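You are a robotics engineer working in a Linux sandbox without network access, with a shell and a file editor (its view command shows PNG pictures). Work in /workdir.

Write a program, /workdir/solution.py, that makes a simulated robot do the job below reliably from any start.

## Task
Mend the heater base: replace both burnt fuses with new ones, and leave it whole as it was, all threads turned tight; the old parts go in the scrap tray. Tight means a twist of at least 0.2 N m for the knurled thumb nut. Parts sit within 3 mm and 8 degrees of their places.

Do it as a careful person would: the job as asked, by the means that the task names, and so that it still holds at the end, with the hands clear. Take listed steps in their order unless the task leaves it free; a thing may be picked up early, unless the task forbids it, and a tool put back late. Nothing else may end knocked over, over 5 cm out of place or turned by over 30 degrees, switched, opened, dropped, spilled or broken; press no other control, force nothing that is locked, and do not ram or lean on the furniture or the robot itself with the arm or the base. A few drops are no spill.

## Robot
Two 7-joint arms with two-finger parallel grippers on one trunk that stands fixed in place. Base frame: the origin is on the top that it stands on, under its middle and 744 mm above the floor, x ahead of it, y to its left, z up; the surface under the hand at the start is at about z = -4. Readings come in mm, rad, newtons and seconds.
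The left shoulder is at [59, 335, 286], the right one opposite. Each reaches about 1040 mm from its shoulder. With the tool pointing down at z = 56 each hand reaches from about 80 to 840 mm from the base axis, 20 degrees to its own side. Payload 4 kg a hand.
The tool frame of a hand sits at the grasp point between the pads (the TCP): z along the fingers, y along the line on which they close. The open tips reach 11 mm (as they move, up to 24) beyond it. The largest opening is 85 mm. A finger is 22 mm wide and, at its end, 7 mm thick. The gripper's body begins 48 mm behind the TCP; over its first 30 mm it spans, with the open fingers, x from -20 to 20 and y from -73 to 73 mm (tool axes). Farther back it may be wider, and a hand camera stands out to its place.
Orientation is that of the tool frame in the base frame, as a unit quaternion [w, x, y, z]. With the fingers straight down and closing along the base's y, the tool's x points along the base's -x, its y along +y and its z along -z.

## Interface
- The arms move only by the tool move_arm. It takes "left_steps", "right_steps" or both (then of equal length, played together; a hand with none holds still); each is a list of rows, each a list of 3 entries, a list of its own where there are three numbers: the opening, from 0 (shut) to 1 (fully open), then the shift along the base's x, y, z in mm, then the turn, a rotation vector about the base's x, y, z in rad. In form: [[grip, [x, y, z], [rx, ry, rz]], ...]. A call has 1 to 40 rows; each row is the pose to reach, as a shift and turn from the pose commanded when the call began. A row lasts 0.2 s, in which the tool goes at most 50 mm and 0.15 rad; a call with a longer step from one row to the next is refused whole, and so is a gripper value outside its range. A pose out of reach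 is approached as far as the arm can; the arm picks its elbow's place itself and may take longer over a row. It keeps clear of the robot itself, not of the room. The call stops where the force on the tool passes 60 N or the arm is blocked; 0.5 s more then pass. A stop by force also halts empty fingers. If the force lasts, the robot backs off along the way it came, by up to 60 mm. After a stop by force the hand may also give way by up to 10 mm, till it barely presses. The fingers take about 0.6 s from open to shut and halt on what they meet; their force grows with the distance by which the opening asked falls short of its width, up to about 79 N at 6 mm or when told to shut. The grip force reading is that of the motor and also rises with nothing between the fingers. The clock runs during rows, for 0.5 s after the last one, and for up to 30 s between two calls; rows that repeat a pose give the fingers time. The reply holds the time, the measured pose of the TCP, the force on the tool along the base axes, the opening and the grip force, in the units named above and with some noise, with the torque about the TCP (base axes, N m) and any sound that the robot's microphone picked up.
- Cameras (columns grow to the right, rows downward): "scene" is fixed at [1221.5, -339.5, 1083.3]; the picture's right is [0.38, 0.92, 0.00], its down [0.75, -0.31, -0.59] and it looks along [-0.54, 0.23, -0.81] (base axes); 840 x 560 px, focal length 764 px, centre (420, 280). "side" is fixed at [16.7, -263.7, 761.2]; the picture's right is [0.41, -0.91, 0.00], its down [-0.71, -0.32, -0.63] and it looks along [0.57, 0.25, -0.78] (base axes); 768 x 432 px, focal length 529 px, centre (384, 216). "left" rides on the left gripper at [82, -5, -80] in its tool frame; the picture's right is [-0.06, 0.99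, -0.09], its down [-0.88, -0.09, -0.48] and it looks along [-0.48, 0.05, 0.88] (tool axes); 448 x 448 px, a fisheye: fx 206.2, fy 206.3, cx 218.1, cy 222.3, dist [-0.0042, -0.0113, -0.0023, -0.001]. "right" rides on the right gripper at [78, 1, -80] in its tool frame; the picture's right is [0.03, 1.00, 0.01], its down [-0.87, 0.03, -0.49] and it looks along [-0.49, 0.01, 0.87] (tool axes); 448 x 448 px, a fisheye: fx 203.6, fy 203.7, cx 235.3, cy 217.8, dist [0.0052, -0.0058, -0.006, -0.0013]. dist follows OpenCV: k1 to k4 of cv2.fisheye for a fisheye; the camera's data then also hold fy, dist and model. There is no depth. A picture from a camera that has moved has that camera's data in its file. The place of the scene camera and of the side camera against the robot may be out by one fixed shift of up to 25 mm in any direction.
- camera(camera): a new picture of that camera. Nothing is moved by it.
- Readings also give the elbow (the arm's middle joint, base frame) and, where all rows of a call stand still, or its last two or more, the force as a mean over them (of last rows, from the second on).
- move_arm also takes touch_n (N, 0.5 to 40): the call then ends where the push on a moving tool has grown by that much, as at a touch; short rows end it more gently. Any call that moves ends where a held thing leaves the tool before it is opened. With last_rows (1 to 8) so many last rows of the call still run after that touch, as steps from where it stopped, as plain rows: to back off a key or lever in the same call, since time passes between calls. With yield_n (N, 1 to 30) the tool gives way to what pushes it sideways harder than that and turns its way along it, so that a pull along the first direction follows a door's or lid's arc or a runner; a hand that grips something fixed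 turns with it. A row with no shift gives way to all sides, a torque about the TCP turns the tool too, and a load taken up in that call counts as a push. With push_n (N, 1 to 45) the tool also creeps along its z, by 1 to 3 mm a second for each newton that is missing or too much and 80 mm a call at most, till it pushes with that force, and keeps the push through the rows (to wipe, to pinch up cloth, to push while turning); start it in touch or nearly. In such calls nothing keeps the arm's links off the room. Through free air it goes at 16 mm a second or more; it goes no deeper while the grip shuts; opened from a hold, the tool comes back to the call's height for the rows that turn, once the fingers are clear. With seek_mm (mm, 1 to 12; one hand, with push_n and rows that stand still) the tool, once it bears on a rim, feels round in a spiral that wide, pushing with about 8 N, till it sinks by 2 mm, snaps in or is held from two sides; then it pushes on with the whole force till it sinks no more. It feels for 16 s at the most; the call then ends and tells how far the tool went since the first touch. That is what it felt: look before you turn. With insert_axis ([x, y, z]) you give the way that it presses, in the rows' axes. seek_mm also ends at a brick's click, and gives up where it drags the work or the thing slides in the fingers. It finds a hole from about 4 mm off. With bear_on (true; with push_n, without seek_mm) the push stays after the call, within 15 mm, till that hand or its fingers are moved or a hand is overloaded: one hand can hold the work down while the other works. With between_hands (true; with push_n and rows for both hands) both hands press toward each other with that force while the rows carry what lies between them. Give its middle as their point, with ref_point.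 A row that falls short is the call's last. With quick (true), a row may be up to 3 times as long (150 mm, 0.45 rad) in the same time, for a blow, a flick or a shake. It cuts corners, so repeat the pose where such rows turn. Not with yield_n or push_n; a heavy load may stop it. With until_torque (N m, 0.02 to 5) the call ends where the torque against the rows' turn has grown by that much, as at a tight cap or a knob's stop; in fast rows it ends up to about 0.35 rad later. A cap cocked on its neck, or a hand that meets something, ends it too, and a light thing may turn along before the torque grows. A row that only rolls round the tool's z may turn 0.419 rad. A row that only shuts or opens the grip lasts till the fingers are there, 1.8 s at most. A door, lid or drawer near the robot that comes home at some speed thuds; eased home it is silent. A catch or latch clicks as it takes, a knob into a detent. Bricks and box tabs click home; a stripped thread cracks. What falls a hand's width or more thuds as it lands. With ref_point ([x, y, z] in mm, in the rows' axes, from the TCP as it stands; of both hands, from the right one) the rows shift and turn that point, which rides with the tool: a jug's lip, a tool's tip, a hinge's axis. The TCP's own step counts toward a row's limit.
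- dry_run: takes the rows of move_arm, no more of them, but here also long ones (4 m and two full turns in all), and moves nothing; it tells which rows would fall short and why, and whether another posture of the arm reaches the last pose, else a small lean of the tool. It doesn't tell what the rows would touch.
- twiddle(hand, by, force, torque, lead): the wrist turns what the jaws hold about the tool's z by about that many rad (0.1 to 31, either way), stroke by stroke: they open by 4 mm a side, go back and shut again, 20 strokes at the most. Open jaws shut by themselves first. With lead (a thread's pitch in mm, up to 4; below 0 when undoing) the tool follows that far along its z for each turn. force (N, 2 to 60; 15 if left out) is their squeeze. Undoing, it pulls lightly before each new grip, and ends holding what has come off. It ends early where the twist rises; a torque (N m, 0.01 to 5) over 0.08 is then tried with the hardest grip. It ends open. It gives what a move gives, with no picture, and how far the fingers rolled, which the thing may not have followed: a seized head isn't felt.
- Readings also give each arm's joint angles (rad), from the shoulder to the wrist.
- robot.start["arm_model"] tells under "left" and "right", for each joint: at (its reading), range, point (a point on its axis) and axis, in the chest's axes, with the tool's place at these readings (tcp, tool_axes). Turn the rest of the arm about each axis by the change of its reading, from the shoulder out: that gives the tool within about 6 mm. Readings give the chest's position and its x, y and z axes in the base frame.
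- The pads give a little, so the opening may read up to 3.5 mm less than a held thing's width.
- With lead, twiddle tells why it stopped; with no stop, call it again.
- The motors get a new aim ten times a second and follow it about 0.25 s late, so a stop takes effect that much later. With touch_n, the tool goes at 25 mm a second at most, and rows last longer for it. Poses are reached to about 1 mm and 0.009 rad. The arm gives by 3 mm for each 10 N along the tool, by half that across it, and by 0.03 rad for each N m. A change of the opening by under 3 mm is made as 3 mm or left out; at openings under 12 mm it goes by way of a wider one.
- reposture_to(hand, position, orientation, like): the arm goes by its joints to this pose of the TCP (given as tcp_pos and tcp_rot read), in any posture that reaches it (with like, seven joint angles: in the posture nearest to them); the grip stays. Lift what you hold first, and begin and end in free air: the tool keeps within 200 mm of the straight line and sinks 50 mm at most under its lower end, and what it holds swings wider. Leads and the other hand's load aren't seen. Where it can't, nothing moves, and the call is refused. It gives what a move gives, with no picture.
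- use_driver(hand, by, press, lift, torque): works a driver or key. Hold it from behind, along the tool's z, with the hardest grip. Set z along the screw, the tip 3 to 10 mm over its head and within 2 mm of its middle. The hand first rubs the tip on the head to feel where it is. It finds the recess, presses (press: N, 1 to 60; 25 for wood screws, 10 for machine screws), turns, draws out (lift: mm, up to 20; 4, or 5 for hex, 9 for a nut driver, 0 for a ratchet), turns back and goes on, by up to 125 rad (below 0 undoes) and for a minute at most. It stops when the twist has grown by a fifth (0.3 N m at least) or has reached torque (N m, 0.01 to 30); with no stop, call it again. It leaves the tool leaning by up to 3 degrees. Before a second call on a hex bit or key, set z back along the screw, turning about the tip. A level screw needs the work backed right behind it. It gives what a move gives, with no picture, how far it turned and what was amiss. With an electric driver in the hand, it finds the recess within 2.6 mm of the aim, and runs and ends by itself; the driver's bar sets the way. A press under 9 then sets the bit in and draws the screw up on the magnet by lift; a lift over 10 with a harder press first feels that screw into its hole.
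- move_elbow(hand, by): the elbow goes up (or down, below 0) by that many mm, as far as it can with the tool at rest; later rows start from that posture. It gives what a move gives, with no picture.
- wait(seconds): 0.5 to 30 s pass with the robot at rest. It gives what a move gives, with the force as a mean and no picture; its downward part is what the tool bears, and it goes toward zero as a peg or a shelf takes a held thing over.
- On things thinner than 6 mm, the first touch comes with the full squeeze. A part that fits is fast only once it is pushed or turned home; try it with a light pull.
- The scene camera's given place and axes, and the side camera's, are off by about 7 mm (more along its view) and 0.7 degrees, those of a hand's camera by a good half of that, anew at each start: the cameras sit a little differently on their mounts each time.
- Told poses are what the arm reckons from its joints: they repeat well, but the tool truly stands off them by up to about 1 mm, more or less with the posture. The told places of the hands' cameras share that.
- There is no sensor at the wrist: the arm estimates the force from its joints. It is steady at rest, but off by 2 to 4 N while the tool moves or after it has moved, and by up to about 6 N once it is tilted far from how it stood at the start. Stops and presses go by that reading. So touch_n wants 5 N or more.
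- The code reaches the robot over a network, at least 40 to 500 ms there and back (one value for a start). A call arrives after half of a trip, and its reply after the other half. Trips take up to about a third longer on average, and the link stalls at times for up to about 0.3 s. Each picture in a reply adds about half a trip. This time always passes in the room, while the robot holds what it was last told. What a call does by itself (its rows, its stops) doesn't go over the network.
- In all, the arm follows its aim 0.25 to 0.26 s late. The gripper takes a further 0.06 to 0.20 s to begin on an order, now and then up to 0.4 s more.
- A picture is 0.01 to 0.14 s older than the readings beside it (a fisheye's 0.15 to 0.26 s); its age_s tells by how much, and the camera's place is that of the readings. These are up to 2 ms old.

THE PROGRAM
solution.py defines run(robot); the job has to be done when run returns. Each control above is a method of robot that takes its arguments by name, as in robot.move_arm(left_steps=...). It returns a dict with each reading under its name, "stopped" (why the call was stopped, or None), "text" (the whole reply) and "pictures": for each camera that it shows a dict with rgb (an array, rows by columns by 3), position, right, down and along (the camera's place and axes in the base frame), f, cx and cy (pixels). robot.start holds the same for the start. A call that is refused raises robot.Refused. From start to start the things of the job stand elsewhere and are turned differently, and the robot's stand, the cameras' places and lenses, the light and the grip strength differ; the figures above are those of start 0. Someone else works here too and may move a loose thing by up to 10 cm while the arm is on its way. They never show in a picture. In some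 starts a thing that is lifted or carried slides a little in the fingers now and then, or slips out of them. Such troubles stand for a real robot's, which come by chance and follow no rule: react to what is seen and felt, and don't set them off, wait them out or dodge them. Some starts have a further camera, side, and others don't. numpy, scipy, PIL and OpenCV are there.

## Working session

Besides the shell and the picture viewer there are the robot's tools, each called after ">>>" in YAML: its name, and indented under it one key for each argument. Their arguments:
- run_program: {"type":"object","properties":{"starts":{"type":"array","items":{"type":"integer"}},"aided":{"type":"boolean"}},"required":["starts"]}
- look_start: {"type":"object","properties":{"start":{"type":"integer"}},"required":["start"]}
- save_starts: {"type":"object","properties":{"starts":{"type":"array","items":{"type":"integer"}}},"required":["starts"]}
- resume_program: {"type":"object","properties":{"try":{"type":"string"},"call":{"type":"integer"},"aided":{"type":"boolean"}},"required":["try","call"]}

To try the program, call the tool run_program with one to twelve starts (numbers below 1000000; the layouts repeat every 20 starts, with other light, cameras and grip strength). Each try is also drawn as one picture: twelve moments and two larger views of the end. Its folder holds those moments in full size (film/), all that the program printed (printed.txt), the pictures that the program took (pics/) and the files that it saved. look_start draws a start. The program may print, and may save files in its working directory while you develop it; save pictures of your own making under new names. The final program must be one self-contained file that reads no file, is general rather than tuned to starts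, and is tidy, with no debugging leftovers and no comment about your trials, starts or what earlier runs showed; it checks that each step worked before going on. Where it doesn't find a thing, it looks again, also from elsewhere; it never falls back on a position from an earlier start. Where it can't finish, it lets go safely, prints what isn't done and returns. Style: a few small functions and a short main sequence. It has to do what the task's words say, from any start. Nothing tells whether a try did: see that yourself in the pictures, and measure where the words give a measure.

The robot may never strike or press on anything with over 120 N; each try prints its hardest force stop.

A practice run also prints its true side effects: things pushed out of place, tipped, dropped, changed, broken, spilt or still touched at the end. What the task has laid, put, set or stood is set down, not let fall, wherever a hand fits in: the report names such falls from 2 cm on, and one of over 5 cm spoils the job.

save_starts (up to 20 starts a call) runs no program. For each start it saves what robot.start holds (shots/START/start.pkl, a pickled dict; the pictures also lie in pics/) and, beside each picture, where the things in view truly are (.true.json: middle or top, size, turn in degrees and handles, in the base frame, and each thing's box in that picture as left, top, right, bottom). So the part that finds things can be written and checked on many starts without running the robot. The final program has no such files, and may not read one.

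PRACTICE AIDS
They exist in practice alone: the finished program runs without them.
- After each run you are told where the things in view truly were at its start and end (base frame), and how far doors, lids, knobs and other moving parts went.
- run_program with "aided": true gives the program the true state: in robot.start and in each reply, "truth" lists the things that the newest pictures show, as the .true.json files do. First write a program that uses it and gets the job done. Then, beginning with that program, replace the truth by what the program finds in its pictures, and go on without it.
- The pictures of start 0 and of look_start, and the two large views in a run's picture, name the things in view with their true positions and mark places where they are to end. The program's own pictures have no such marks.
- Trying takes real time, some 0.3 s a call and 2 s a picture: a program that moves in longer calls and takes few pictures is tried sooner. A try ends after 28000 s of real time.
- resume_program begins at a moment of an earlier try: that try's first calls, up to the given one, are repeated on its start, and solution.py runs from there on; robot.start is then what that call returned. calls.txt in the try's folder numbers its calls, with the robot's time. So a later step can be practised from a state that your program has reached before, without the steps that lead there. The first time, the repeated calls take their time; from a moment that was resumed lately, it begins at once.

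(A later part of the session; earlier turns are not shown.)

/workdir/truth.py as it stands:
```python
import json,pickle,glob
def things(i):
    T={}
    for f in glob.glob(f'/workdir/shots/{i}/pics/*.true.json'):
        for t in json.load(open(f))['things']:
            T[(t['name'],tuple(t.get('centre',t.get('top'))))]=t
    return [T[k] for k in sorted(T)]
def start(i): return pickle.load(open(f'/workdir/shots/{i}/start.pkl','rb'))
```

```bash
cd /workdir && cat p3_job.py; cat dbg.py; cat build.sh
```

```text
# ---------------------------------------------------------------- finding and holding parts

HOVER = 55.0
PITCHES = (0.0, 0.2, -0.2, 0.35, -0.35, 0.5, 0.65)
ANY_YAW = np.arange(12) * np.pi / 6


@dataclass(eq=False)
class Part:
    """A small part. It is gripped across its x, with the fingertips at tips over its foot."""
    name: str
    stuff: str
    outline: np.ndarray
    tips: float
    lead_in: float
    seat: tuple
    seated: bool = True
    place: Place = None
    hold: np.ndarray = None

    size = property(lambda self: self.outline.max(0) * [2, 2, 1])


def fuses(name, stuff, seated):
    return [Part(name, stuff, grid([-9, 9], [-12, 12], [0, 18]), 8.5, 6, (0, y, 32), seated) for y in (-24, 24)]


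def grip_point(part, place, tool):
    tips = max(part.tips * place.scale, 2.5 + 11 * abs(tool[2, 0]))
    return place.foot + tips * UP - FINGER_TIP * tool[:, 2]


def best_tool(room, arms, point, yaws, pitches=(0.0,), least=-np.inf):
    """The arm and tool axes that reach point(tool) most easily with at least that clearance, or None."""
    leans = np.repeat(pitches, len(yaws))
    tools = np.array([downward(yaw, pitch) for pitch in pitches for yaw in yaws])
    points, choices = np.array([point(tool) for tool in tools]), []
    for arm in arms:
        (low, low_reached), (high, high_reached) = (arm.solve(points + rise * UP, tools) for rise in (0, HOVER))
        below, above = room.clearance(arm, low), room.clearance(arm, high)
        cost = (10 * abs(leans) + 0.3 * np.linalg.norm(high - arm.joints, axis=1) + 0.1 * high[:, 6] ** 2
                - 0.5 * np.minimum(above, 12) - 0.5 * np.clip(below, -10, 5) + 5 * (arm is not room.fitter))
        choices += [(cost[k], arm, tools[k]) for k in np.flatnonzero(low_reached & high_reached & (below > least))]
    return min(choices, key=lambda choice: choice[0])[1:] if choices else None


def on_bench(room, point, yaw=0.0):
    return Place(np.r_[point[:2], room.heater.foot[2]], yaw, room.heater.scale)


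def sightings(room, view, part):
    """Places on the bench where the view shows something like the part, the likeliest first."""
    width, length, height = part.size * room.heater.scale
    found = [(round(around, 1), on_bench(room, patch.foot, patch.yaw)) for patch, area, around
             in patches(view, part.stuff, room.heater.foot[2] + height / 2, room.distance)
             if around > 0.25 and 0.55 * width * length < area < (width + 1.6 * height) * (length + 0.4 * height)]
    return [place for _, place in sorted(found, key=lambda sighting: -sighting[0])]


def close_look(room, part, guess):
    """The exact place of the part, if it lies near the guess."""
    def stance(tool):
        return guess.foot + 65 * UP - 40 * tool[:, 0] * [1, 1, 0]

    for _ in range(3):
        choice = best_tool(room, room.arms, stance, ANY_YAW, PITCHES, 0)
        if not choice:
            break
        arm, tool = choice
        arm.approach(stance(tool) + HOVER * UP, tool)
        view = arm.look()
        seen = min(sightings(room, view, part), key=guess.distance, default=None)
        if not seen or guess.distance(seen) > 150:
            break
        if guess.distance(seen) < 40:
            fits = [align(view, [(part.outline, part.stuff)], replace(seen, yaw=seen.yaw + yaw), [6, 4, 3, 3])
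                    for yaw in ANY_YAW[:6]]
            place, share = max(fits, key=lambda fit: fit[1])
            log("close", part.name, place, round(share, 2), truth(part.name, place))
            return place if share > 0.35 else None
        guess = seen
    return None


def looks(room):
    """Views of the bench: the latest ones, those of the fixed cameras, then new ones from all over."""
    yield from room.views[:3]
    yield from room.fixed_views()
    for arm in room.arms:
        spots = arm.ring(np.linspace(-1.2, 1.2, 4), [300, 560], 300)
        tools = arm.easy_tools(spots)
        for k in np.flatnonzero(room.clearance(arm, arm.solve(spots, tools)[0]) > 15):
            arm.approach(spots[k], tools[k])
            yield arm.look()
        yield from room.fixed_views()


def locate(room, part):
    """Find a loose part: where it was last, else wherever a camera shows its like."""
    tried = []
    guesses = (guess for view in looks(room) for guess in sightings(room, view, part)[:2])
    for guess in chain([part.place] if part.place else [], guesses):
        if all(np.linalg.norm(guess.foot - foot) > 30 for foot in tried):
            tried.append(guess.foot)
            place = close_look(room, part, guess)
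            if place:
                return place
    raise Trouble(f"the {part.name} is not found")


def free_spots(room, arms, near):
    """Bare pieces of bench at which all these arms work at ease, those near the given point first."""
    spots = FIELD + room.heater.foot[2] * UP
    bare = np.any([ndimage.minimum_filter(view.sample(view.colour("bench"), spots), 15) > 0.3
                   for view in room.views[:4] + room.fixed_views()], 0)
    spots = spots[::3, ::3][bare[::3, ::3]]
    if not len(spots):
        raise Trouble("no room on the bench")
    reach = np.array([np.linalg.norm((spots - arm.shoulder)[:, :2], axis=1) for arm in arms])
    lying = [np.linalg.norm(spots - part.place.foot, axis=1) - 30 for part in room.parts if part.place]
    space = np.min([room.distance(spots), room.distance(spots + 130 * UP) - 50, *lying], 0)
    cost = (np.linalg.norm(spots - near, axis=1) + 20 * np.maximum(abs(reach - 480) - 170, 0).sum(0)
            + 20 * np.maximum(70 - space, 0))
    return spots[np.argsort(cost)[:60]]


def seat_of(room, part):
    return room.heater.at(part.seat)


def hover_over_seat(room, point, yaws):
    """Bring the fitter's hand over point(tool), measure the heater's place from there, and give the tool axes."""
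    arm, before = room.fitter, room.heater
    choice = best_tool(room, [arm], point, yaws)
    if not choice:
        raise Trouble("the heater is out of reach")
    arm.approach(point(choice[1]) + HOVER * UP, choice[1])
    place, share = align(arm.look(), HEATER_BODY, before, [5, 3, 3])
    log("heater", before.local(place.foot)[:2], round(share, 2))
    if share < 0.3:
        raise Trouble("the heater is not seen clearly")
    room.heater = place
    return turn((place.yaw - before.yaw) * UP) @ choice[1]


def across(place):
    """The two yaws at which the fingers close along a thing's x."""
    return place.yaw + np.array([-0.5, 0.5]) * np.pi


def grasp(arm, part, place, tool):
    """From over the part, go down, grip it and lift it."""
    width = abs(place.local(place.foot + tool[:, 1]) * place.scale ** 2) @ part.size
    arm.grip(width + 12)
    if arm.lower(grip_point(part, place, tool), tool, part.size[2] - part.tips):
        raise Trouble(f"the fingers met something beside the {part.name}")
    arm.grip(width - 4.5)
    if abs(arm.width - width) > 2.5:
        release(arm)
        raise Trouble(f"the fingers missed the {part.name}")
    part.hold = (place.foot - arm.position) @ arm.tool * [1, 0, 1]
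    part.seated, part.place = False, place
    arm.rise(part.lead_in + 4, HOVER)


def take_loose(room, part, arm, tool):
    arm.grip(40)
    arm.approach(grip_point(part, part.place, tool) + HOVER * UP, tool)
    place, share = align(arm.look(), [(part.outline, part.stuff)], part.place, [8, 5, 3, 3])
    log("again", part.name, place, share, truth(part.name, place))
    if share < 0.35:
        raise Trouble(f"the {part.name} is no longer there")
    if part.name == "thumb nut":
        place.yaw = part.place.yaw = heading(tool) + np.pi / 2
    grasp(arm, part, place, turn((place.yaw - part.place.yaw) * UP) @ tool)


def take(room, part):
    """Get the part into the fitter's hand, held as it goes into its seat."""
    def point(tool):
        return grip_point(part, seat_of(room, part) if part.seated else part.place, tool)

    if part.seated and part.name == "thumb nut":
        return unscrew(room, part)
    if part.seated:
        room.fitter.grip(40)
        tool = hover_over_seat(room, point, across(room.heater))
        return grasp(room.fitter, part, seat_of(room, part), tool)
    for _ in range(3):
        part.place = locate(room, part)
        square = best_tool(room, [room.fitter], point, across(part.place), least=0)
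        if square:
            return take_loose(room, part, *square)
        choice = best_tool(room, room.arms, point, part.place.yaw + ANY_YAW[::3], PITCHES, -8)
        if not choice:
            break
        take_loose(room, part, *choice)
        set_aside(room, part, choice[0])
    raise Trouble(f"the {part.name} can't be gripped where it lies")


def check_held(room, arm, part):
    part.place = on_bench(room, arm.position)
    if not arm.holding:
        raise Trouble(f"the {part.name} slipped out of the fingers")


def release(arm):
    arm.grip(arm.width + 11)
    arm.rise(10, HOVER)


def set_down(room, arm, part, place, tool):
    point = place.foot - tool @ part.hold
    arm.approach(point + HOVER * UP, tool)
    check_held(room, arm, part)
    if not arm.lower(point, tool, 2, beyond=12) or arm.position[2] > point[2] + 15:
        raise Trouble(f"the {part.name} did not come to rest")
    check_held(room, arm, part)
    part.place = place
    release(arm)


def set_aside(room, part, arm=None):
    """Set the held part on the bench, upright as it was taken, where the fitter gets at it."""
    arm, part.place = arm or room.fitter, None
    for spot in free_spots(room, {arm, room.fitter}, (arm.position + room.heater.foot) / 2):
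        choice = best_tool(room, [arm], lambda tool: spot - tool @ part.hold, heading(arm.tool) + ANY_YAW,
                           [np.arcsin(arm.tool[2, 0])], 0)
        if choice:
            return set_down(room, arm, part, on_bench(room, spot), choice[1])
    raise Trouble("no place to set a part down")


# ---------------------------------------------------------------- the steps of the job

def survey(room):
    """Find the large things and choose the arm that does the fitting."""
    views = [View(name, picture) for name, picture in room.robot.start["pictures"].items()]
    for arm in room.arms:
        arm.straighten()
        views.append(arm.look())
    room.heater, room.tray = search(views, HEATER)[0], search(views, TRAY)[0]
    room.leaflet = search(views, LEAFLET, facing=room.heater.foot)[0]
    log(room.heater, room.tray, room.leaflet)

    def strain(arm):
        spot = room.heater.foot[None] + 150 * UP
        to_heater, to_tray = (np.linalg.norm((thing.foot - arm.shoulder)[:2]) for thing in (room.heater, room.tray))
        cramped = max(50 - room.clearance(arm, arm.solve(spot, arm.easy_tools(spot))[0])[0], 0)
        return (to_heater - 490) ** 2 + 0.2 * (to_tray - 490) ** 2 + 10 * cramped ** 2

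    room.fitter = min(room.arms, key=strain)


def measure(room):
    """Feel the bench's height, and calibrate the fitter's camera on the heater."""
    arm, views = room.fitter, []
    easy = arm.bearing(room.heater.foot) + np.pi
    way = 2.0 * np.sign(wrapped(heading(arm.tool) - easy))
    for height, swing in ((230, 1), (230, 0), (230, -1), (125, -1), (125, 0), (125, 1)):
        arm.approach(room.heater.foot + height * UP, downward(easy + way * swing))
        views.append(arm.look())
    room.leaflet = refine(views[:3], LEAFLET, room.leaflet)[0]
    spot = free_spots(room, [arm], room.heater.foot)[0] + FINGER_TIP * UP
    arm.grip(25)
    arm.approach(spot + (HOVER + 20) * UP, arm.easy_tools(spot[None])[0])
    if not arm.lower(spot, arm.tool, 20, beyond=35):
        raise Trouble("the bench was not felt")
    room.heater.foot[2] = room.tray.foot[2] = arm.position[2] - FINGER_TIP
    arm.shift(arm.position + (HOVER + 20) * UP)
    room.heater, arm.mount = calibrate(views, refine(views[:3], HEATER, room.heater)[0])
    for view in views:
        view.mount = arm.mount
    log(room.heater, arm.mount, room.leaflet, truth("clamp", room.heater))


def twiddling_yaw(room, way):
    """The yaw from which to turn the nut that way. The elbow swings with each stroke, and has to have room."""
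    arm, spot = room.fitter, room.heater.foot[None] + 140 * UP
    tool = arm.easy_tools(spot)
    upright = arm.solve(spot, tool)[0][0]

    def postures(offset):
        swings = 0.37 * way * np.sign(arm.shoulder[1]) * (np.linspace(0.3, 3.0, 5) - offset)
        return np.vstack([arm.solve(spot, tool, upright + swing * np.eye(7)[2])[0] for swing in swings])

    offset = max((1.7, 1.2, 2.2, 0.7, 2.65), key=lambda offset: min(room.clearance(arm, postures(offset)).min(), 30))
    room.other(arm).give_way(postures(offset))
    return heading(tool[0]) + way * offset


def unscrew(room, nut):
    def point(tool):
        return grip_point(nut, seat_of(room, nut), tool)

    arm = room.fitter
    arm.grip(40)
    tool = hover_over_seat(room, point, [twiddling_yaw(room, 1)])
    if arm.lower(point(tool), tool, nut.lead_in):
        raise Trouble("the fingers met the thumb nut")
    for _ in range(6):
        if "come off" in arm.call("twiddle", hand=arm.side, by=-31, force=30, lead=-1):
            arm.opening, nut.seated, nut.hold = 0.0, False, np.array([0, 0, FINGER_TIP + nut.tips])
            return arm.rise(nut.lead_in, 45)
        arm.opening = arm.width
        arm.shift(point(tool) + 1.5 * UP)
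    raise Trouble("the thumb nut does not come off")


def scrap(room, part):
    """Set the held part into the tray, which is sought afresh from above it."""
    arm = room.fitter
    for _ in range(4):
        place = room.tray.at([0, np.sign(part.seat[1]) * 25, 3.5])
        choice = best_tool(room, [arm], lambda tool: place.foot - tool @ part.hold, ANY_YAW, PITCHES, -5)
        if not choice:
            raise Trouble("the tray is out of reach")
        arm.approach(place.foot - choice[1] @ part.hold + 90 * UP, choice[1])
        tray, score = search([arm.look()], TRAY)
        log("tray", tray, score, truth("tray", tray))
        tray = Place(np.r_[tray.foot[:2], room.tray.foot[2]], room.tray.yaw + wrapped(tray.yaw - room.tray.yaw, np.pi), tray.scale)
        moved, room.tray = np.linalg.norm(tray.foot - room.tray.foot), tray
        if moved < 8:
            return set_down(room, arm, part, room.tray.at([0, np.sign(part.seat[1]) * 25, 3.5]), choice[1])
    raise Trouble("the tray is not found")


def offer(room, part, yaws, allowance):
    """Lower the held part till it rests on its seat, or at most by the allowance over it."""
    def point(tool):
        return seat_of(room, part).foot - tool @ part.hold

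    arm = room.fitter
    tool = hover_over_seat(room, point, yaws)
    check_held(room, arm, part)
    rests = arm.lower(point(tool), tool, part.lead_in, beyond=6)
    log("fit", part.name, (arm.position - point(tool)) @ turn(room.heater.yaw * UP))
    check_held(room, arm, part)
    if not rests or arm.position[2] > point(tool)[2] + allowance:
        raise Trouble(f"the {part.name} did not go into its seat")


def insert(room, part):
    offer(room, part, across(room.heater), 2.5)
    release(room.fitter)
    seat = seat_of(room, part)
    place, share = align(room.fitter.look(), [(part.outline, part.stuff)], seat, [4, 3, 3])
    log("seated", part.name, seat.local(place.foot), round(np.degrees(place.yaw - seat.yaw), 1), round(share, 2))
    part.seated, part.place = True, None


def screw_on(room, nut):
    arm = room.fitter
    offer(room, nut, [twiddling_yaw(room, -1)], 9)
    nut.seated, nut.place = True, None
    for _ in range(8):
        stopped = arm.call("twiddle", hand=arm.side, by=31, force=20, lead=1, torque=0.5)
        arm.opening = arm.width
        arm.shift(grip_point(nut, seat_of(room, nut), arm.tool) + (0.5 if stopped else 3) * UP)
        if stopped and tighten(arm):
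            return arm.rise(10, HOVER)
    raise Trouble("the thumb nut does not get tight")


def tighten(arm):
    """Turn the nut on in small steps till the twist that it holds at rest is well over what is asked."""
    opening, twists = arm.opening, []
    for step in range(12):
        arm.grip(0 if step >= 3 else opening)
        arm.shift(arm.position, turn(-0.05 * UP) @ arm.tool)
        twists.append(arm.reading("moment")[2])
        if step >= 5 and np.mean(twists[-3:]) - np.mean(twists[:3]) > 0.38:
            break
    arm.grip(opening)
    log("twists", np.array(twists))
    return np.mean(sorted(twists[3:])[-3:]) - np.mean(twists[:3]) > 0.28


def move(room, part, put):
    """Take a part and put it. After any trouble, begin again from where the part is then."""
    for _ in range(5):
        try:
            for arm in room.arms:
                if arm.holding:
                    set_aside(room, part, arm)
            take(room, part)
            return put(room, part)
        except Trouble as trouble:
            print(f"{part.name}: {trouble}")
            for arm in room.arms:
                if arm.position[2] < 100:
                    arm.rise(25, 130 - arm.position[2])
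    raise Trouble(f"the {part.name} could not be moved")


def run(robot):
    room = Room(robot)
    nut = Part("thumb nut", "brass", np.r_[circle(13.2, 0), circle(13.2, 15)], 3, 15, (0, 0, 53))
    bar = Part("clamp bar", "brass", grid([-12.4, 12.4], [-37.7, 37.7], [9, 12]), 2.5, 24, (0, 0, 41))
    burnt, new = fuses("burnt fuse", "burnt", True), fuses("new fuse", "blue", False)
    room.parts = [nut, bar, *burnt, *new]
    steps = [(nut, set_aside), (bar, set_aside), *((fuse, scrap) for fuse in burnt),
             *((fuse, insert) for fuse in new), (bar, insert), (nut, screw_on)]
    try:
        survey(room)
        measure(room)
        for part, put in steps:
            move(room, part, put)
    except Trouble as trouble:
        print(f"not done: {trouble}")
    room.fitter.rise(0, 100)
    room.fitter.look()


# ---- DEBUG
import builtins
_LOG = open('log.txt', 'w')
def log(*a): builtins.print(*a, file=_LOG, flush=True)
def print(*a): log('>>>', *a); builtins.print('#%d' % SPY.n, *a)
class Spy:
    def __init__(s, robot): s.r = robot; s.start = robot.start; s.Refused = robot.Refused; s.n = 0; s.truth = robot.start.get('truth')
    def __getattr__(s, name):
        def call(**kw):
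            import sys
            s.n += 1
            f = sys._getframe(1); who = []
            while f and f.f_code.co_name not in ('run', '_run'): who.append(f.f_code.co_name); f = f.f_back
            try: r = getattr(s.r, name)(**kw)
            except s.Refused as e:
                log('#%d %s REFUSED %s' % (s.n, name, e)); raise
            if name == 'camera':
                s.truth = r.get('truth'); log('#%d pic %s %s' % (s.n, kw['camera'], '<'.join(who[:4]))); return r
            k = kw.get('hand') or ('left' if 'left_steps' in kw else 'right')
            extra = [l for l in r['text'].split('\n') if not l.startswith(('left_', 'right_', 'chest', 't:')) and 'joints allow' not in l]
            extra = ' | '.join(extra).replace('the force on the tool changed by as much as was asked; the commanded pose now lies on the row\'s line, as far along as the tool got', 'TOUCH')
            log('#%d %s %s t%.0f' % (s.n, k[0], '<'.join(who[:4]), r['t']), r[k + '_tcp_pos'], 'F', r[k + '_ft_force'], 'Mz', r[k + '_moment'][2], 'w', r[k + '_grip_width'], r[k + '_finger_force'], 'q3,7', r[k + '_joint angles'][2::4], extra)
            return r
        return call
_run = run
def run(robot):
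    global SPY
    SPY = Spy(robot); _run(SPY)
np.set_printoptions(suppress=True, precision=2, linewidth=200)
Place.__repr__ = lambda s: '<%s %.1f %.3f>' % (s.foot, np.degrees(s.yaw), s.scale)
def truth(name, place):
    T = [t for t in (SPY.truth or []) if name in t['name'] and 'centre' in t]
    if not T: return ''
    t = min(T, key=lambda t: np.linalg.norm((t['centre'] - place.foot)[:2]))
    return 'ERR %s %.0f tilt %s' % ((place.foot - t['centre'])[:2], np.degrees(wrapped(place.yaw - np.radians(t['yaw']), np.pi)), t.get('tilt'))
def save(room):
    log('STATE', repr(dict(heater=(room.heater.foot.tolist(), float(room.heater.yaw), float(room.heater.scale)), side=room.fitter.side, mount=room.fitter.mount.tolist())))
cd /workdir && cat p1_vision.py p2_motion.py p3_job.py dbg.py > solution.py && python -c "import ast;ast.parse(open('solution.py').read())"
```

```bash
cd /workdir && ls; cat e6.py; ls runs | tail -40; cat short.py pic.py t_swing.py
```

```text
build.sh
data.py
dbg.py
e1.py
e2.py
e3.py
e4.py
e5.py
e6.py
explib.py
p1_vision.py
p2_motion.py
p3_job.py
pic.py
pics
runs
sheet.py
short.py
shots
solution.py
start0
t_blob.py
t_cal.py
t_dims.py
t_model.py
t_route.py
t_survey.py
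t_swing.py
tmp
truth.py
vis0.py

def run(robot):
    def nut():
        robot.camera(camera='right'); log('R', [(t['name'][:5], t['centre'], t['yaw'], t['tilt']) for t in SPY.truth if 'nut' in t['name'] or 'base' in t['name']])
    def go(g, z, a, n, **k): return robot.move_arm(right_steps=[[g,[0,0,z*i/n],[0,0,a*i/n]] for i in range(1,n+1)], **k)
    go(.47, 0, -4.2, 11)
    for k in range(3):
        go(0,0,0,1); go(0,0,1.6,4); go(.47,0,0,1); nut(); go(.47,0,-1.6,4)
    go(0,0,0,1); nut(); z0 = go(0,0,0,2)['right_tcp_pos'][2]
    for t in (5, 8):
        z = go(0,10,0,5,touch_n=t)['right_tcp_pos'][2]; nut(); go(0,z0-z,0,3)
    for k in range(4): go(0,2,0,1)
    nut(); go(0,-8,0,4); go(.47,0,0,1)
    for k, (n, t) in enumerate(((4,.5),(8,.5),(8,.4),(6,.5),(6,.5),(6,.5),(6,.5),(6,.5),(6,.5))):
        go(.47,0,1.6,4); go(0,0,0,1); r = go(0,0,-1.6,n,until_torque=t); go(.47,0,0,1); nut()
        if r['stopped'] and k > 3: break
002_start0
004_start0
005_start0
006_start0
007_start0
008_start0
008_start8
009_start1
009_start10
009_start12
009_start15
009_start16
009_start2
009_start4
009_start7
010_start16
010_start4
010_start7
011_start16
012_start16
013_start16
014_start40
014_start41
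014_start43
014_start45
014_start46
014_start48
014_start50
014_start52
014_start54
014_start55
014_start59
015_start52
016_start52
import sys,re
for l in open(sys.argv[1]):
    l=l.rstrip()
    l=re.sub(r'call<|follow<shift<|<genexpr><|reposture<|look<','',l)
    l=re.sub(r'stopped in row \d+ \(\w+ hand\): ','',l).replace(', ',' ')
    m=re.match(r'#(\d+)',l)
    if m: n=int(m.group(1))
    if len(sys.argv)>2:
        if int(sys.argv[2])<=n<=int(sys.argv[3]): print(l[:330])
    elif not m or not re.search(r'(\] |\]|TOUCH| pic .*)$',l): print(('' if m else '%d '%n)+l[:330])
import sys,re,glob
def pic(run,n):
    ns=[int(m.group(1)) for m in re.finditer(r'^#(\d+) pic',open(f'runs/{run}/log.txt').read(),re.M)]
    fs=sorted((f for f in glob.glob(f'runs/{run}/pics/*.png') if '/000_' not in f),key=lambda f:int(f.split('/')[-1].split('_')[0]))
    return fs[max(k for k,m in enumerate(ns) if m<=int(n))]
if __name__=='__main__': print(*[pic(sys.argv[1],n) for n in sys.argv[2:]])
exec(open('p1_vision.py').read()+open('p2_motion.py').read())
from truth import *
class R: pass
def mock(i):
    r=R(); r.start=start(i); room=Room(r); T=things(i); g=lambda n:[t for t in T if n in t['name']][0]
    L=g('leaf'); y=np.radians(L['yaw'])
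    room.leaflet=Place(np.array([*L['centre'][:2],0])+turn(y*UP)@[0,-L['size'][1]/2,0],y,L['size'][0]/420)
    room.heater=Place(np.array([*g('bar')['centre'][:2],-4.]),np.radians(g('base')['yaw']),g('base')['size'][0]/220)
    t=g('tray'); room.tray=Place(np.array([*t.get('top',t.get('centre'))[:2],-4.]),np.radians(t['yaw']))
    return room,T
if __name__=='__main__':
  for i in range(20):
    room,T=mock(i); o=''
    for arm in room.arms:
        spot=room.heater.foot[None]+75*UP; tool=arm.easy_tools(spot); q,ok=arm.solve(spot,tool)
        rh,rt=(np.linalg.norm((t.foot-arm.shoulder)[:2]) for t in (room.heater,room.tray))
        c=[]
        for q3 in (-1,-.5,0,.5,1):
            s=q[0].copy(); s[2]=q3; c.append(room.clearance(arm,arm.solve(spot+60*UP,tool,s)[0]*1)[0])
            cen,rad=arm.balls(arm.solve(spot,tool,s)[0]); c[-1]=(room.distance(cen)-rad)[0,-8:].min()
        o+='  %s h%3.0f t%3.0f %s'%(arm.side[0],rh,rt,' '.join('%4.0f'%v for v in c))
    print('%2d'%i,o)
```

View /workdir/start0/pics/000_scene.png

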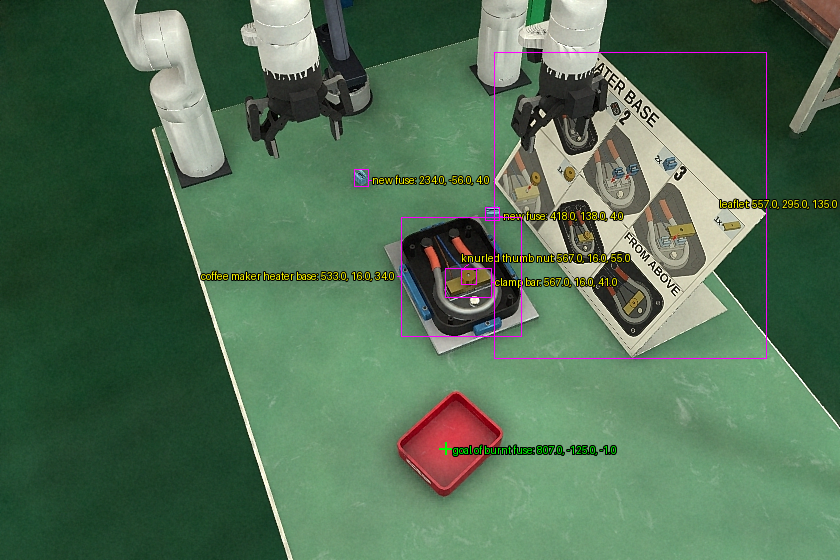

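```bash
cd /workdir && python short.py runs/016_start52/log.txt 0 200 | cut -c1-260; echo; cat e5.py
```

```text
#1 r go t168 [475.9 -20.9 76.5] F [-0.8 0.6 -0.7] Mz -0.11 w 41.6 0.1 q3,7 [0.204 -0.576]
#2 r go t169 [476.1 -21.1 76.6] F [-0.2 1.5 0.0] Mz -0.08 w 28.3 59.1 q3,7 [0.204 -0.572]
#3 r go t171 [476.1 -21.1 77.0] F [-0.2 1.2 1.1] Mz -0.06 w 28.3 58.7 q3,7 [-0.934 0.244]
#4 r go t172 [476.2 -21.3 76.4] F [-0.8 1.5 -1.0] Mz -0.06 w 40.5 0.0 q3,7 [-0.93 0.246]
#5 pic right nut
R [('knurl' [476.0 -21.0 58.0] -175.0 0) ('coffe' [439.0 -17.0 35.0] -7.0 0)]
#6 r go t175 [475.9 -21.1 76.7] F [0.2 2.2 -1.1] Mz -0.05 w 40.5 0.1 q3,7 [0.206 -0.576]
#7 r go t176 [476.0 -21.3 76.5] F [0.0 2.4 -0.9] Mz -0.06 w 28.3 58.2 q3,7 [0.204 -0.576]
#8 r go t178 [476.0 -21.9 76.8] F [0.4 2.5 0.0] Mz -0.01 w 28.3 58.4 q3,7 [-0.935 0.246]
#9 r go t179 [476.0 -21.8 76.8] F [0.8 1.7 -0.5] Mz 0.0 w 40.5 0.0 q3,7 [-0.932 0.244]
#10 pic right nut
R [('knurl' [476.0 -22.0 58.0] -83.0 0) ('coffe' [439.0 -17.0 35.0] -7.0 0)]
#11 r go t182 [475.7 -20.6 76.9] F [0.4 1.6 -0.4] Mz -0.05 w 40.5 0.1 q3,7 [0.206 -0.572]
#12 r go t183 [475.7 -20.8 76.5] F [1.3 1.9 -0.1] Mz -0.04 w 27.9 59.1 q3,7 [0.204 -0.571]
#13 r go t185 [476.0 -22.1 77.0] F [-0.2 1.6 -2.2] Mz 0.02 w 27.9 59.0 q3,7 [-0.932 0.248]
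#14 r go t186 [476.3 -21.4 76.2] F [-0.4 1.6 -1.2] Mz -0.02 w 39.5 0.1 q3,7 [-0.929 0.246]
#15 pic right nut
R [('knurl' [477.0 -21.0 58.0] 9.0 0) ('coffe' [439.0 -17.0 35.0] -7.0 0)]
#16 r go t188 [476.0 -21.5 77.1] F [0.0 2.8 0.0] Mz -0.07 w 39.5 0.0 q3,7 [0.208 -0.576]
#17 r go t190 [476.0 -21.4 76.7] F [0.4 3.6 0.2] Mz -0.1 w 28.9 59.1 q3,7 [0.206 -0.574]
#18 pic right nut
R [('knurl' [477.0 -21.0 58.0] 9.0 0) ('coffe' [439.0 -17.0 35.0] -7.0 0)]
#19 r go t192 [476.0 -21.4 76.7] F [0.4 3.8 0.2] Mz -0.1 w 28.9 58.6 q3,7 [0.206 -0.574]
#20 r go t193 [475.3 -21.9 76.8] F [2.5 2.6 -4.7] Mz 0.02 w 28.9 58.6 q3,7 [0.206 -0.574] TOUCH
#21 pic right nut
R [('knurl' [476.0 -22.0 58.0] 9.0 0) ('coffe' [439.0 -17.0 35.0] -7.0 0)]
#22 r go t195 [476.0 -21.1 76.7] F [0.9 2.0 -4.2] Mz 0.06 w 28.9 59.1 q3,7 [0.206 -0.576]
#23 r go t197 [475.9 -21.8 87.7] F [1.2 1.5 -5.9] Mz -0.16 w 28.9 59.1 q3,7 [0.209 -0.579]
#24 pic right nut
R [('knurl' [476.0 -22.0 69.0] 9.0 0) ('coffe' [439.0 -17.0 46.0] -7.0 0)]
#25 r go t199 [475.8 -21.5 76.7] F [1.1 2.1 -1.9] Mz 0.01 w 28.9 58.7 q3,7 [0.204 -0.576]
#26 r go t200 [475.7 -21.4 78.1] F [0.6 -0.6 -4.5] Mz -0.09 w 28.9 58.7 q3,7 [0.206 -0.578]
#27 r go t201 [475.6 -21.6 80.7] F [0.5 0.6 -5.2] Mz -0.2 w 28.9 59.0 q3,7 [0.206 -0.579]
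#28 r go t202 [475.8 -21.3 82.3] F [0.2 1.5 -7.2] Mz -0.24 w 28.9 58.1 q3,7 [0.208 -0.579]
#29 r go t203 [475.9 -21.3 84.3] F [0.4 1.4 -3.9] Mz -0.24 w 28.9 58.5 q3,7 [0.208 -0.579]
#30 pic right nut
R [('knurl' [476.0 -21.0 66.0] 9.0 0) ('coffe' [439.0 -17.0 42.0] -7.0 0)]
#31 r go t205 [475.7 -21.4 76.7] F [0.4 2.9 -1.5] Mz 0.1 w 28.9 58.8 q3,7 [0.204 -0.576]
#32 r go t206 [476.0 -21.3 76.7] F [0.7 2.1 -1.0] Mz 0.06 w 40.5 0.1 q3,7 [0.204 -0.576]
#33 r go t208 [476.2 -21.2 76.3] F [-1.5 1.3 -0.8] Mz 0.05 w 40.5 0.1 q3,7 [-0.93 0.243]
#34 r go t210 [475.8 -21.0 76.2] F [-1.0 1.2 -0.7] Mz 0.06 w 27.9 59.2 q3,7 [-0.929 0.241]
#35 r go t212 [475.9 -21.4 75.8] F [0.2 1.9 1.0] Mz -0.01 w 27.9 58.4 q3,7 [0.206 -0.574]
#36 r go t214 [475.7 -21.5 76.8] F [0.3 2.6 -0.6] Mz 0.06 w 39.5 0.0 q3,7 [0.206 -0.574]
#37 pic right nut
R [('knurl' [476.0 -22.0 58.0] -82.0 0) ('coffe' [439.0 -17.0 35.0] -7.0 0)]
#38 r go t217 [476.1 -21.9 76.5] F [2.4 1.2 0.0] Mz -0.09 w 39.5 0.0 q3,7 [-0.93 0.25]
#39 r go t218 [475.6 -21.6 77.0] F [0.9 2.4 -0.1] Mz -0.1 w 28.3 58.4 q3,7 [-0.929 0.248]
#40 r go t221 [475.8 -22.0 76.6] F [0.2 1.6 0.1] Mz 0.0 w 28.3 58.4 q3,7 [-0.546 -1.134]
#41 r go t222 [475.8 -22.0 76.7] F [0.1 3.1 -0.4] Mz 0.02 w 40.5 0.1 q3,7 [-0.546 -1.133]
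#42 pic right nut
R [('knurl' [476.0 -22.0 58.0] -174.0 0) ('coffe' [439.0 -17.0 35.0] -7.0 0)]
#43 r go t225 [476.4 -21.9 76.4] F [0.2 1.3 0.2] Mz -0.03 w 40.5 0.0 q3,7 [-1.286 0.07]
#44 r go t226 [475.8 -21.4 76.3] F [2.2 2.7 -0.6] Mz 0.01 w 28.3 58.6 q3,7 [-1.283 0.068]
#45 r go t228 [476.1 -21.9 76.0] F [-0.1 2.1 0.8] Mz -0.07 w 28.3 58.8 q3,7 [-1.009 -1.431]
#46 r go t230 [475.7 -21.5 76.3] F [0.3 1.4 0.7] Mz 0.01 w 40.1 0.1 q3,7 [-1.011 -1.429]
#47 pic right nut
R [('knurl' [476.0 -22.0 57.0] 94.0 0) ('coffe' [439.0 -17.0 35.0] -7.0 0)]
#48 r go t232 [476.2 -21.5 76.5] F [-0.8 0.8 -0.4] Mz 0.02 w 40.1 0.0 q3,7 [-1.34 0.04]
#49 r go t234 [476.0 -21.4 76.3] F [-0.3 2.0 0.5] Mz 0.01 w 28.3 58.3 q3,7 [-1.339 0.038]
#50 r go t236 [475.6 -21.3 75.9] F [2.2 1.2 -0.8] Mz -0.01 w 28.3 59.1 q3,7 [-0.269 -0.939]
#51 r go t237 [475.6 -21.3 76.9] F [-0.5 1.8 -1.4] Mz -0.03 w 40.1 0.0 q3,7 [-0.272 -0.937]
#52 pic right nut
R [('knurl' [476.0 -21.0 57.0] 2.0 0) ('coffe' [439.0 -16.0 35.0] -7.0 0)]
#53 r go t240 [476.1 -21.1 76.5] F [-0.6 1.9 0.2] Mz -0.09 w 40.1 0.0 q3,7 [-1.009 0.199]
#54 r go t241 [475.9 -21.8 76.4] F [1.8 0.1 0.6] Mz -0.07 w 28.9 58.8 q3,7 [-1.007 0.199]
#55 r go t243 [475.4 -20.9 76.0] F [0.7 1.6 1.0] Mz 0.03 w 28.9 58.8 q3,7 [0.124 -0.642]
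#56 r go t244 [475.4 -21.0 76.0] F [0.8 1.6 1.0] Mz 0.05 w 40.5 0.0 q3,7 [0.122 -0.642]
#57 pic right nut
R [('knurl' [477.0 -21.0 57.0] -89.0 0) ('coffe' [439.0 -16.0 35.0] -7.0 0)]
#58 r go t247 [476.0 -22.1 76.3] F [0.1 0.8 -0.2] Mz -0.02 w 40.5 0.0 q3,7 [-1.005 0.202]
#59 r go t248 [475.8 -21.9 76.4] F [1.4 1.2 -0.3] Mz 0.02 w 27.9 58.2 q3,7 [-1.004 0.201]
#60 r go t250 [475.1 -21.3 75.9] F [-0.7 4.3 -0.5] Mz -0.04 w 27.9 58.2 q3,7 [0.126 -0.634]
#61 r go t251 [476.1 -21.9 76.4] F [-0.1 1.9 -0.4] Mz -0.03 w 40.1 0.0 q3,7 [0.124 -0.634]
#62 pic right nut
R [('knurl' [477.0 -22.0 57.0] 179.0 0) ('coffe' [439.0 -17.0 35.0] -7.0 0)]
#63 r go t254 [476.1 -21.6 76.9] F [0.1 3.6 1.5] Mz -0.06 w 40.1 0.0 q3,7 [-1.004 0.206]
#64 r go t255 [476.1 -21.5 76.8] F [0.5 3.3 1.9] Mz -0.03 w 28.9 58.6 q3,7 [-1.002 0.206]
#65 r go t257 [475.5 -21.2 76.5] F [1.6 2.7 -0.7] Mz -0.07 w 28.9 57.9 q3,7 [0.127 -0.642]
#66 r go t258 [475.5 -21.3 76.4] F [0.5 1.8 -0.8] Mz -0.07 w 39.5 0.0 q3,7 [0.122 -0.635]
#67 pic right nut
R [('knurl' [476.0 -21.0 56.0] 87.0 0) ('coffe' [439.0 -16.0 35.0] -7.0 0)]
#68 r go t261 [475.9 -21.7 76.8] F [-0.9 2.0 -0.3] Mz 0.05 w 39.5 0.1 q3,7 [-1.002 0.204]
#69 r go t262 [475.7 -21.5 76.8] F [-0.5 1.8 0.0] Mz 0.04 w 27.6 58.8 q3,7 [-1.0 0.204]
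#70 r go t264 [475.7 -21.4 76.5] F [0.8 1.5 0.7] Mz 0.14 w 27.6 58.9 q3,7 [0.129 -0.627]
#71 r go t265 [475.7 -21.3 76.5] F [1.0 2.4 0.0] Mz 0.03 w 40.5 0.2 q3,7 [0.127 -0.63]
#72 pic right nut
R [('knurl' [476.0 -21.0 56.0] -5.0 0) ('coffe' [439.0 -17.0 35.0] -7.0 0)]
#73 r go t268 [476.2 -21.3 76.5] F [0.6 1.6 -2.2] Mz 0.01 w 40.5 0.0 q3,7 [-1.002 0.201]
#74 r go t269 [475.9 -21.1 76.7] F [-0.9 0.8 -2.3] Mz 0.03 w 28.9 58.1 q3,7 [-0.998 0.197]
#75 r go t270 [475.5 -20.0 76.8] F [2.9 2.8 0.4] Mz -0.12 w 28.3 59.3 q3,7 [-0.923 0.126] the torque grew by the amount asked; the commanded pose is now the measured one
#76 r go t272 [475.4 -21.5 76.7] F [0.2 3.1 -1.1] Mz 0.03 w 40.1 0.1 q3,7 [-0.927 0.134]
#77 pic right nut
R [('knurl' [476.0 -21.0 56.0] 1.0 0) ('coffe' [439.0 -17.0 35.0] -7.0 0)]


def run(robot):
    room = Room(robot)
    T = robot.start['truth']; g = lambda n: [t for t in T if n in t['name']][0]
    views = [View(n, p) for n, p in robot.start['pictures'].items()]
    for arm in room.arms:
        arm.straighten(); views.append(arm.look())
    room.heater = search(views, HEATER)[0]; room.tray = search(views, TRAY)[0]
    L = g('leaf'); y = np.radians(L['yaw'])
    room.leaflet = Place(np.array([*L['centre'][:2], 0]) + turn(y * UP) @ [0, -L['size'][1] / 2, 0], y, L['size'][0] / 420)
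    room.fixed_views()
    def cost(arm):
        r = [np.linalg.norm((p.foot - arm.shoulder)[:2]) for p in (room.heater, room.tray)]
        return abs(r[0] - 490) + 0.5 * abs(r[1] - 490)
    arm = min(room.arms, key=cost)
    room.other(arm).park()
    b = arm.bearing(room.heater.foot) + np.pi
    sg = np.sign(wrapped(heading(arm.tool) - b))
    for z, k in ((230, 1), (230, 0), (230, -1), (115, -1), (115, 0), (115, 1)):
        arm.travel(room.heater.foot + z * UP, downward(b + 2.1 * k * sg)); arm.look()
    room.fixed_views()
```

```bash
cd /workdir && python short.py runs/015_start52/log.txt 0 200 | cut -c1-230 | head -70
```

```text
#1 pic right nut
R [('clamp' [476.0 -22.0 42.0] -7.0 0) ('knurl' [476.0 -21.0 62.0] -88.0 0)]
#2 r  t359 [476.6 -20.7 77.3] F [1.3 2.5 -0.6] Mz -0.02 w 28.3 58.6 q3,7 [-0.049 -0.169]
#3 pic right nut
R [('clamp' [476.0 -22.0 42.0] -7.0 0) ('knurl' [476.0 -21.0 62.0] -88.0 0)]
#4 r  t362 [476.5 -20.0 88.7] F [-1.9 2.8 -0.8] Mz -0.14 w 28.3 59.2 q3,7 [-0.051 -0.169]
#5 pic right nut
R [('clamp' [476.0 -22.0 42.0] -6.0 0) ('knurl' [476.0 -21.0 73.0] -88.0 0)]
```

```bash
cd /workdir && for r in 012_start16 013_start16; do echo == $r; ls runs/$r; python short.py runs/$r/log.txt 0 300 | cut -c1-200 | grep -v " pic " | head -60; done
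```

```text
== 012_start16
calls.txt
film
film.png
log.txt
pics
printed.txt
solution.py
#1 l step t731 [432.0 38.7 70.2] F [-1.0 -0.7 -1.8] Mz -0.01 w 37.2 0.1 q3,7 [-0.501 1.033]
yaw 241.2 -0.01
#2 l step t732 [432.0 38.7 70.1] F [-0.4 -1.2 -0.2] Mz -0.02 w 37.2 0.4 q3,7 [-0.508 1.054]
yaw 239.7 -0.02
#3 l step t733 [431.8 38.5 70.2] F [1.2 -0.6 -1.2] Mz -0.06 w 37.2 0.0 q3,7 [-0.517 1.077]
yaw 237.9 -0.06
#4 l step t735 [431.9 38.4 70.4] F [0.9 -1.4 -0.8] Mz -0.07 w 26.0 95.2 q3,7 [-0.517 1.077]
yaw 237.9 -0.07
[('knurle' 179.0) ('coffee' -172.0)]
#6 l step t736 [431.9 38.9 70.3] F [-0.5 -2.6 0.0] Mz 0.12 w 26.0 95.4 q3,7 [-0.527 1.112]
yaw 235.3 0.12
#7 l step t738 [431.9 38.9 70.3] F [-0.2 -1.5 0.4] Mz 0.25 w 26.0 94.9 q3,7 [-0.539 1.15]
yaw 232.5 0.25
#8 l step t739 [431.9 38.9 70.3] F [-0.6 0.2 1.2] Mz 0.19 w 26.0 95.2 q3,7 [-0.552 1.189]
yaw 229.5 0.19
#9 l step t740 [431.8 38.9 70.3] F [0.0 3.3 2.7] Mz 0.2 w 26.0 96.1 q3,7 [-0.562 1.223]
yaw 227.0 0.2
[('knurle' 168.0) ('coffee' -173.0)]
#11 l step t742 [431.8 38.9 70.3] F [-1.4 -0.1 0.1] Mz 0.43 w 26.0 95.5 q3,7 [-0.576 1.265]
yaw 224.0 0.43
#12 l step t743 [431.8 38.9 70.3] F [0.4 0.2 -2.2] Mz 0.34 w 26.0 95.7 q3,7 [-0.586 1.299]
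yaw 221.4 0.34
#13 l step t744 [431.8 38.9 70.3] F [-1.7 -1.2 -0.8] Mz 0.34 w 26.0 95.6 q3,7 [-0.599 1.34]
yaw 218.6 0.34
#14 l step t746 [431.8 38.9 70.3] F [-0.9 -0.4 -0.3] Mz 0.18 w 26.0 95.8 q3,7 [-0.609 1.375]
yaw 215.9 0.18
[('knurle' 158.0) ('coffee' -173.0)]
#16 l step t747 [431.8 38.9 70.3] F [0.2 -0.1 -0.5] Mz 0.39 w 26.0 95.7 q3,7 [-0.621 1.415]
yaw 213.0 0.39
#17 l step t748 [432.0 39.1 70.2] F [0.1 2.4 -0.1] Mz 0.46 w 26.0 95.4 q3,7 [-0.637 1.466]
yaw 209.5 0.46
#18 l step t750 [431.8 39.0 70.2] F [0.6 1.6 -0.6] Mz 0.47 w 26.0 95.0 q3,7 [-0.649 1.503]
yaw 206.9 0.47
#19 l step t751 [432.1 39.1 70.2] F [-0.7 0.9 1.4] Mz 0.4 w 26.0 95.0 q3,7 [-0.66 1.539]
yaw 204.2 0.4
[('knurle' 153.0) ('coffee' -173.0)]
#21 l step t752 [432.0 39.1 70.1] F [-2.1 -0.5 -0.3] Mz 0.15 w 26.0 95.8 q3,7 [-0.672 1.58]
yaw 201.2 0.15
#22 l step t754 [431.9 39.1 70.1] F [0.4 -0.5 -1.7] Mz -0.06 w 26.0 96.1 q3,7 [-0.686 1.628]
yaw 197.9 -0.06
#23 l step t755 [432.0 39.0 70.0] F [-0.5 -3.5 -2.7] Mz -0.13 w 26.0 95.6 q3,7 [-0.698 1.67]
yaw 194.9 -0.13
#24 l step t756 [432.0 39.0 70.0] F [0.9 -1.0 -2.2] Mz -0.03 w 26.0 96.1 q3,7 [-0.709 1.707]
yaw 192.3 -0.03
[('knurle' 148.0) ('coffee' -173.0)]
#26 l step t758 [432.0 39.0 70.0] F [0.7 -1.3 -2.3] Mz -0.04 w 37.2 0.0 q3,7 [-0.709 1.707]
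yaw 192.3 -0.04
[('knurle' 148.0) ('coffee' -173.0)]
== 013_start16
calls.txt
film
film.png
log.txt
pics
printed.txt
solution.py
#1 l  t731 [432.0 38.7 70.3] F [-0.1 -0.8 -1.6] Mz -0.01 w 26.0 96.2 q3,7 [-0.501 1.033]
R shut 241.2 [179.0] [-0.05 -0.2 -0.01]
#3 l  t733 [432.0 38.7 70.2] F [-0.1 -0.6 -1.8] Mz -0.01 w 37.2 0.0 q3,7 [-0.501 1.033]
#4 l  t734 [432.0 38.7 70.4] F [-0.2 -0.5 -1.2] Mz -0.01 w 26.0 95.2 q3,7 [-0.501 1.031]
#5 l  t735 [432.0 38.8 70.4] F [1.4 -0.4 -1.9] Mz -0.11 w 26.0 95.4 q3,7 [-0.503 1.035] the torque grew by the amount asked; the commanded pose is now the measured one
R 0.1 241.0 [179.0] -0.01 -0.11 26.0 1.0s stopped in row 2 (le False
#7 l  t737 [432.0 38.8 70.3] F [1.4 -0.8 -2.2] Mz -0.05 w 37.2 0.1 q3,7 [-0.503 1.035]
#8 l  t739 [432.0 38.8 70.4] F [1.1 -0.4 -1.6] Mz 0.0 w 26.0 95.5 q3,7 [-0.503 1.035]
#9 l  t740 [432.2 39.1 70.4] F [-0.4 0.3 -1.2] Mz -0.11 w 26.0 96.1 q3,7 [-0.504 1.042] the torque grew by the amount asked; the commanded pose is now the measured one
R 0.2 240.5 [178.0] 0.0 -0.11 26.0 1.1s stopped in row 3 (le False
#11 l  t742 [432.1 39.1 70.4] F [-0.6 0.0 -1.3] Mz -0.07 w 37.2 0.0 q3,7 [-0.504 1.042]
#12 l  t743 [432.2 39.1 70.5] F [-0.8 -0.1 -1.3] Mz -0.05 w 26.0 95.7 q3,7 [-0.504 1.042]
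#13 l  t745 [432.2 39.2 70.5] F [-0.1 0.3 -2.1] Mz -0.09 w 26.0 95.0 q3,7 [-0.508 1.054] the torque grew by the amount asked; the commanded pose is now the measured one
R 0.3 239.6 [177.0] -0.05 -0.09 26.0 1.3s stopped in row 3 (le False
#15 l  t746 [432.2 39.2 70.4] F [-0.2 0.3 -2.1] Mz -0.06 w 37.2 0.1 q3,7 [-0.508 1.054]
#16 l  t748 [432.2 39.2 70.5] F [-0.4 0.3 -2.0] Mz -0.01 w 26.0 95.6 q3,7 [-0.508 1.054]
#17 l  t749 [432.2 39.2 70.5] F [-0.1 0.0 -2.1] Mz -0.05 w 26.0 95.5 q3,7 [-0.51 1.058] the torque grew by the amount asked; the commanded pose is now the measured one
R 0.3 239.3 [177.0] -0.01 -0.05 26.0 1.1s stopped in row 3 (le False
#19 l  t751 [432.2 39.2 70.5] F [0.1 -0.1 -2.1] Mz -0.05 w 37.2 0.0 q3,7 [-0.51 1.058]
#20 l  t752 [432.2 39.2 70.5] F [-0.3 0.1 -2.0] Mz -0.05 w 26.0 96.3 q3,7 [-0.51 1.058]
#21 l  t754 [432.2 39.2 70.5] F [2.0 -1.1 -2.4] Mz -0.1 w 26.0 95.7 q3,7 [-0.513 1.07] the torque grew by the amount asked; the commanded pose is now the measured one
R 0.4 238.6 [176.0] -0.05 -0.1 26.0 1.3s stopped in row 3 (le False
#23 l  t755 [432.1 39.2 70.5] F [1.9 -0.8 -2.5] Mz -0.07 w 37.2 0.0 q3,7 [-0.513 1.068]
#24 l  t757 [432.1 39.2 70.6] F [1.5 -0.8 -2.1] Mz -0.04 w 26.0 95.9 q3,7 [-0.513 1.068]
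#25 l  t760 [432.1 39.1 70.6] F [1.5 -0.7 0.8] Mz -0.11 w 26.0 96.0 q3,7 [-0.532 1.126] the torque grew by the amount asked; the commanded pose is now the measured one
R 0.4 234.5 [172.0] -0.04 -0.11 26.0 3.0s stopped in row 6 (le False
#27 l  t761 [432.1 39.1 70.6] F [1.7 -1.0 0.2] Mz -0.07 w 37.2 0.1 q3,7 [-0.532 1.124]
#28 l  t763 [432.1 39.1 70.7] F [1.6 -0.9 0.8] Mz -0.03 w 26.0 95.7 q3,7 [-0.532 1.124]
#29 l  t764 [432.1 39.1 70.7] F [-0.3 0.4 -0.8] Mz -0.06 w 26.0 95.8 q3,7 [-0.538 1.14] the torque grew by the amount asked; the commanded pose is now the measured one
R 0.5 233.4 [171.0] -0.03 -0.06 26.0 1.4s stopped in row 4 (le False
#31 l  t766 [432.1 39.1 70.6] F [-0.1 0.5 -1.1] Mz -0.03 w 37.2 0.1 q3,7 [-0.538 1.14]
#32 l  t768 [432.1 39.2 70.7] F [-0.3 0.8 -0.4] Mz -0.04 w 26.0 95.5 q3,7 [-0.538 1.14]
#33 l  t770 [432.0 39.1 70.7] F [-0.1 1.3 -1.3] Mz 0.02 w 26.0 96.0 q3,7 [-0.55 1.182] the torque grew by the amount asked; the commanded pose is now the measured one
R 0.6 230.3 [167.0] -0.04 0.02 26.0 2.6s stopped in row 6 (le False
#35 l  t772 [432.0 39.1 70.6] F [-0.1 1.1 -1.6] Mz 0.08 w 37.2 0.1 q3,7 [-0.55 1.182]
#36 l  t773 [432.0 39.1 70.7] F [-0.1 0.8 -1.1] Mz 0.1 w 26.0 95.8 q3,7 [-0.55 1.182]
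#37 l  t784 [431.8 39.1 70.5] F [0.6 0.4 -2.1] Mz 0.13 w 26.0 95.9 q3,7 [-0.648 1.491] the torque grew by the amount asked; the commanded pose is now the measured one
R 0.8 207.8 [148.0] 0.1 0.13 26.0 10.1s stopped in row 29 (l False
#39 l  t785 [431.8 39.1 70.5] F [0.1 0.9 -1.2] Mz 0.15 w 37.2 0.0 q3,7 [-0.648 1.491]
#40 l  t787 [431.6 39.2 70.6] F [-0.3 0.6 -0.8] Mz 0.04 w 26.0 95.9 q3,7 [-0.648 1.491]
#41 l  t795 [432.2 39.2 70.1] F [0.7 -1.7 -1.7] Mz 0.16 w 25.3 95.9 q3,7 [-0.756 1.85]
R 1.0 182.6 [144.0] 0.04 0.16 25.3 7.9s  False
#43 l  t796 [432.2 39.2 70.1] F [0.9 -2.2 -1.7] Mz 0.04 w 37.6 0.7 q3,7 [-0.756 1.852]
#44 l  t798 [432.1 39.2 70.9] F [0.9 -1.2 -0.3] Mz -0.13 w 25.3 95.9 q3,7 [-0.757 1.854]
#45 l  t807 [432.3 38.9 70.4] F [-0.5 -1.5 -3.9] Mz 0.78 w 26.0 95.9 q3,7 [-0.853 2.206]
R 1.3 157.7 [134.0] -0.13 0.78 26.0 9.5s  False
#47 l  t809 [432.0 38.8 70.0] F [0.5 0.2 -3.8] Mz 0.13 w 37.2 0.5 q3,7 [-0.859 2.227]
#48 l  t810 [432.1 39.0 70.2] F [-0.7 0.0 -1.0] Mz 0.05 w 26.0 95.4 q3,7 [-0.86 2.227]
#49 l  t817 [431.8 39.0 69.9] F [1.9 -1.4 -0.4] Mz 0.63 w 24.9 95.5 q3,7 [-0.951 2.597]
R 1.6 131.5 [132.0] 0.05 0.63 24.9 7.0s  False
```

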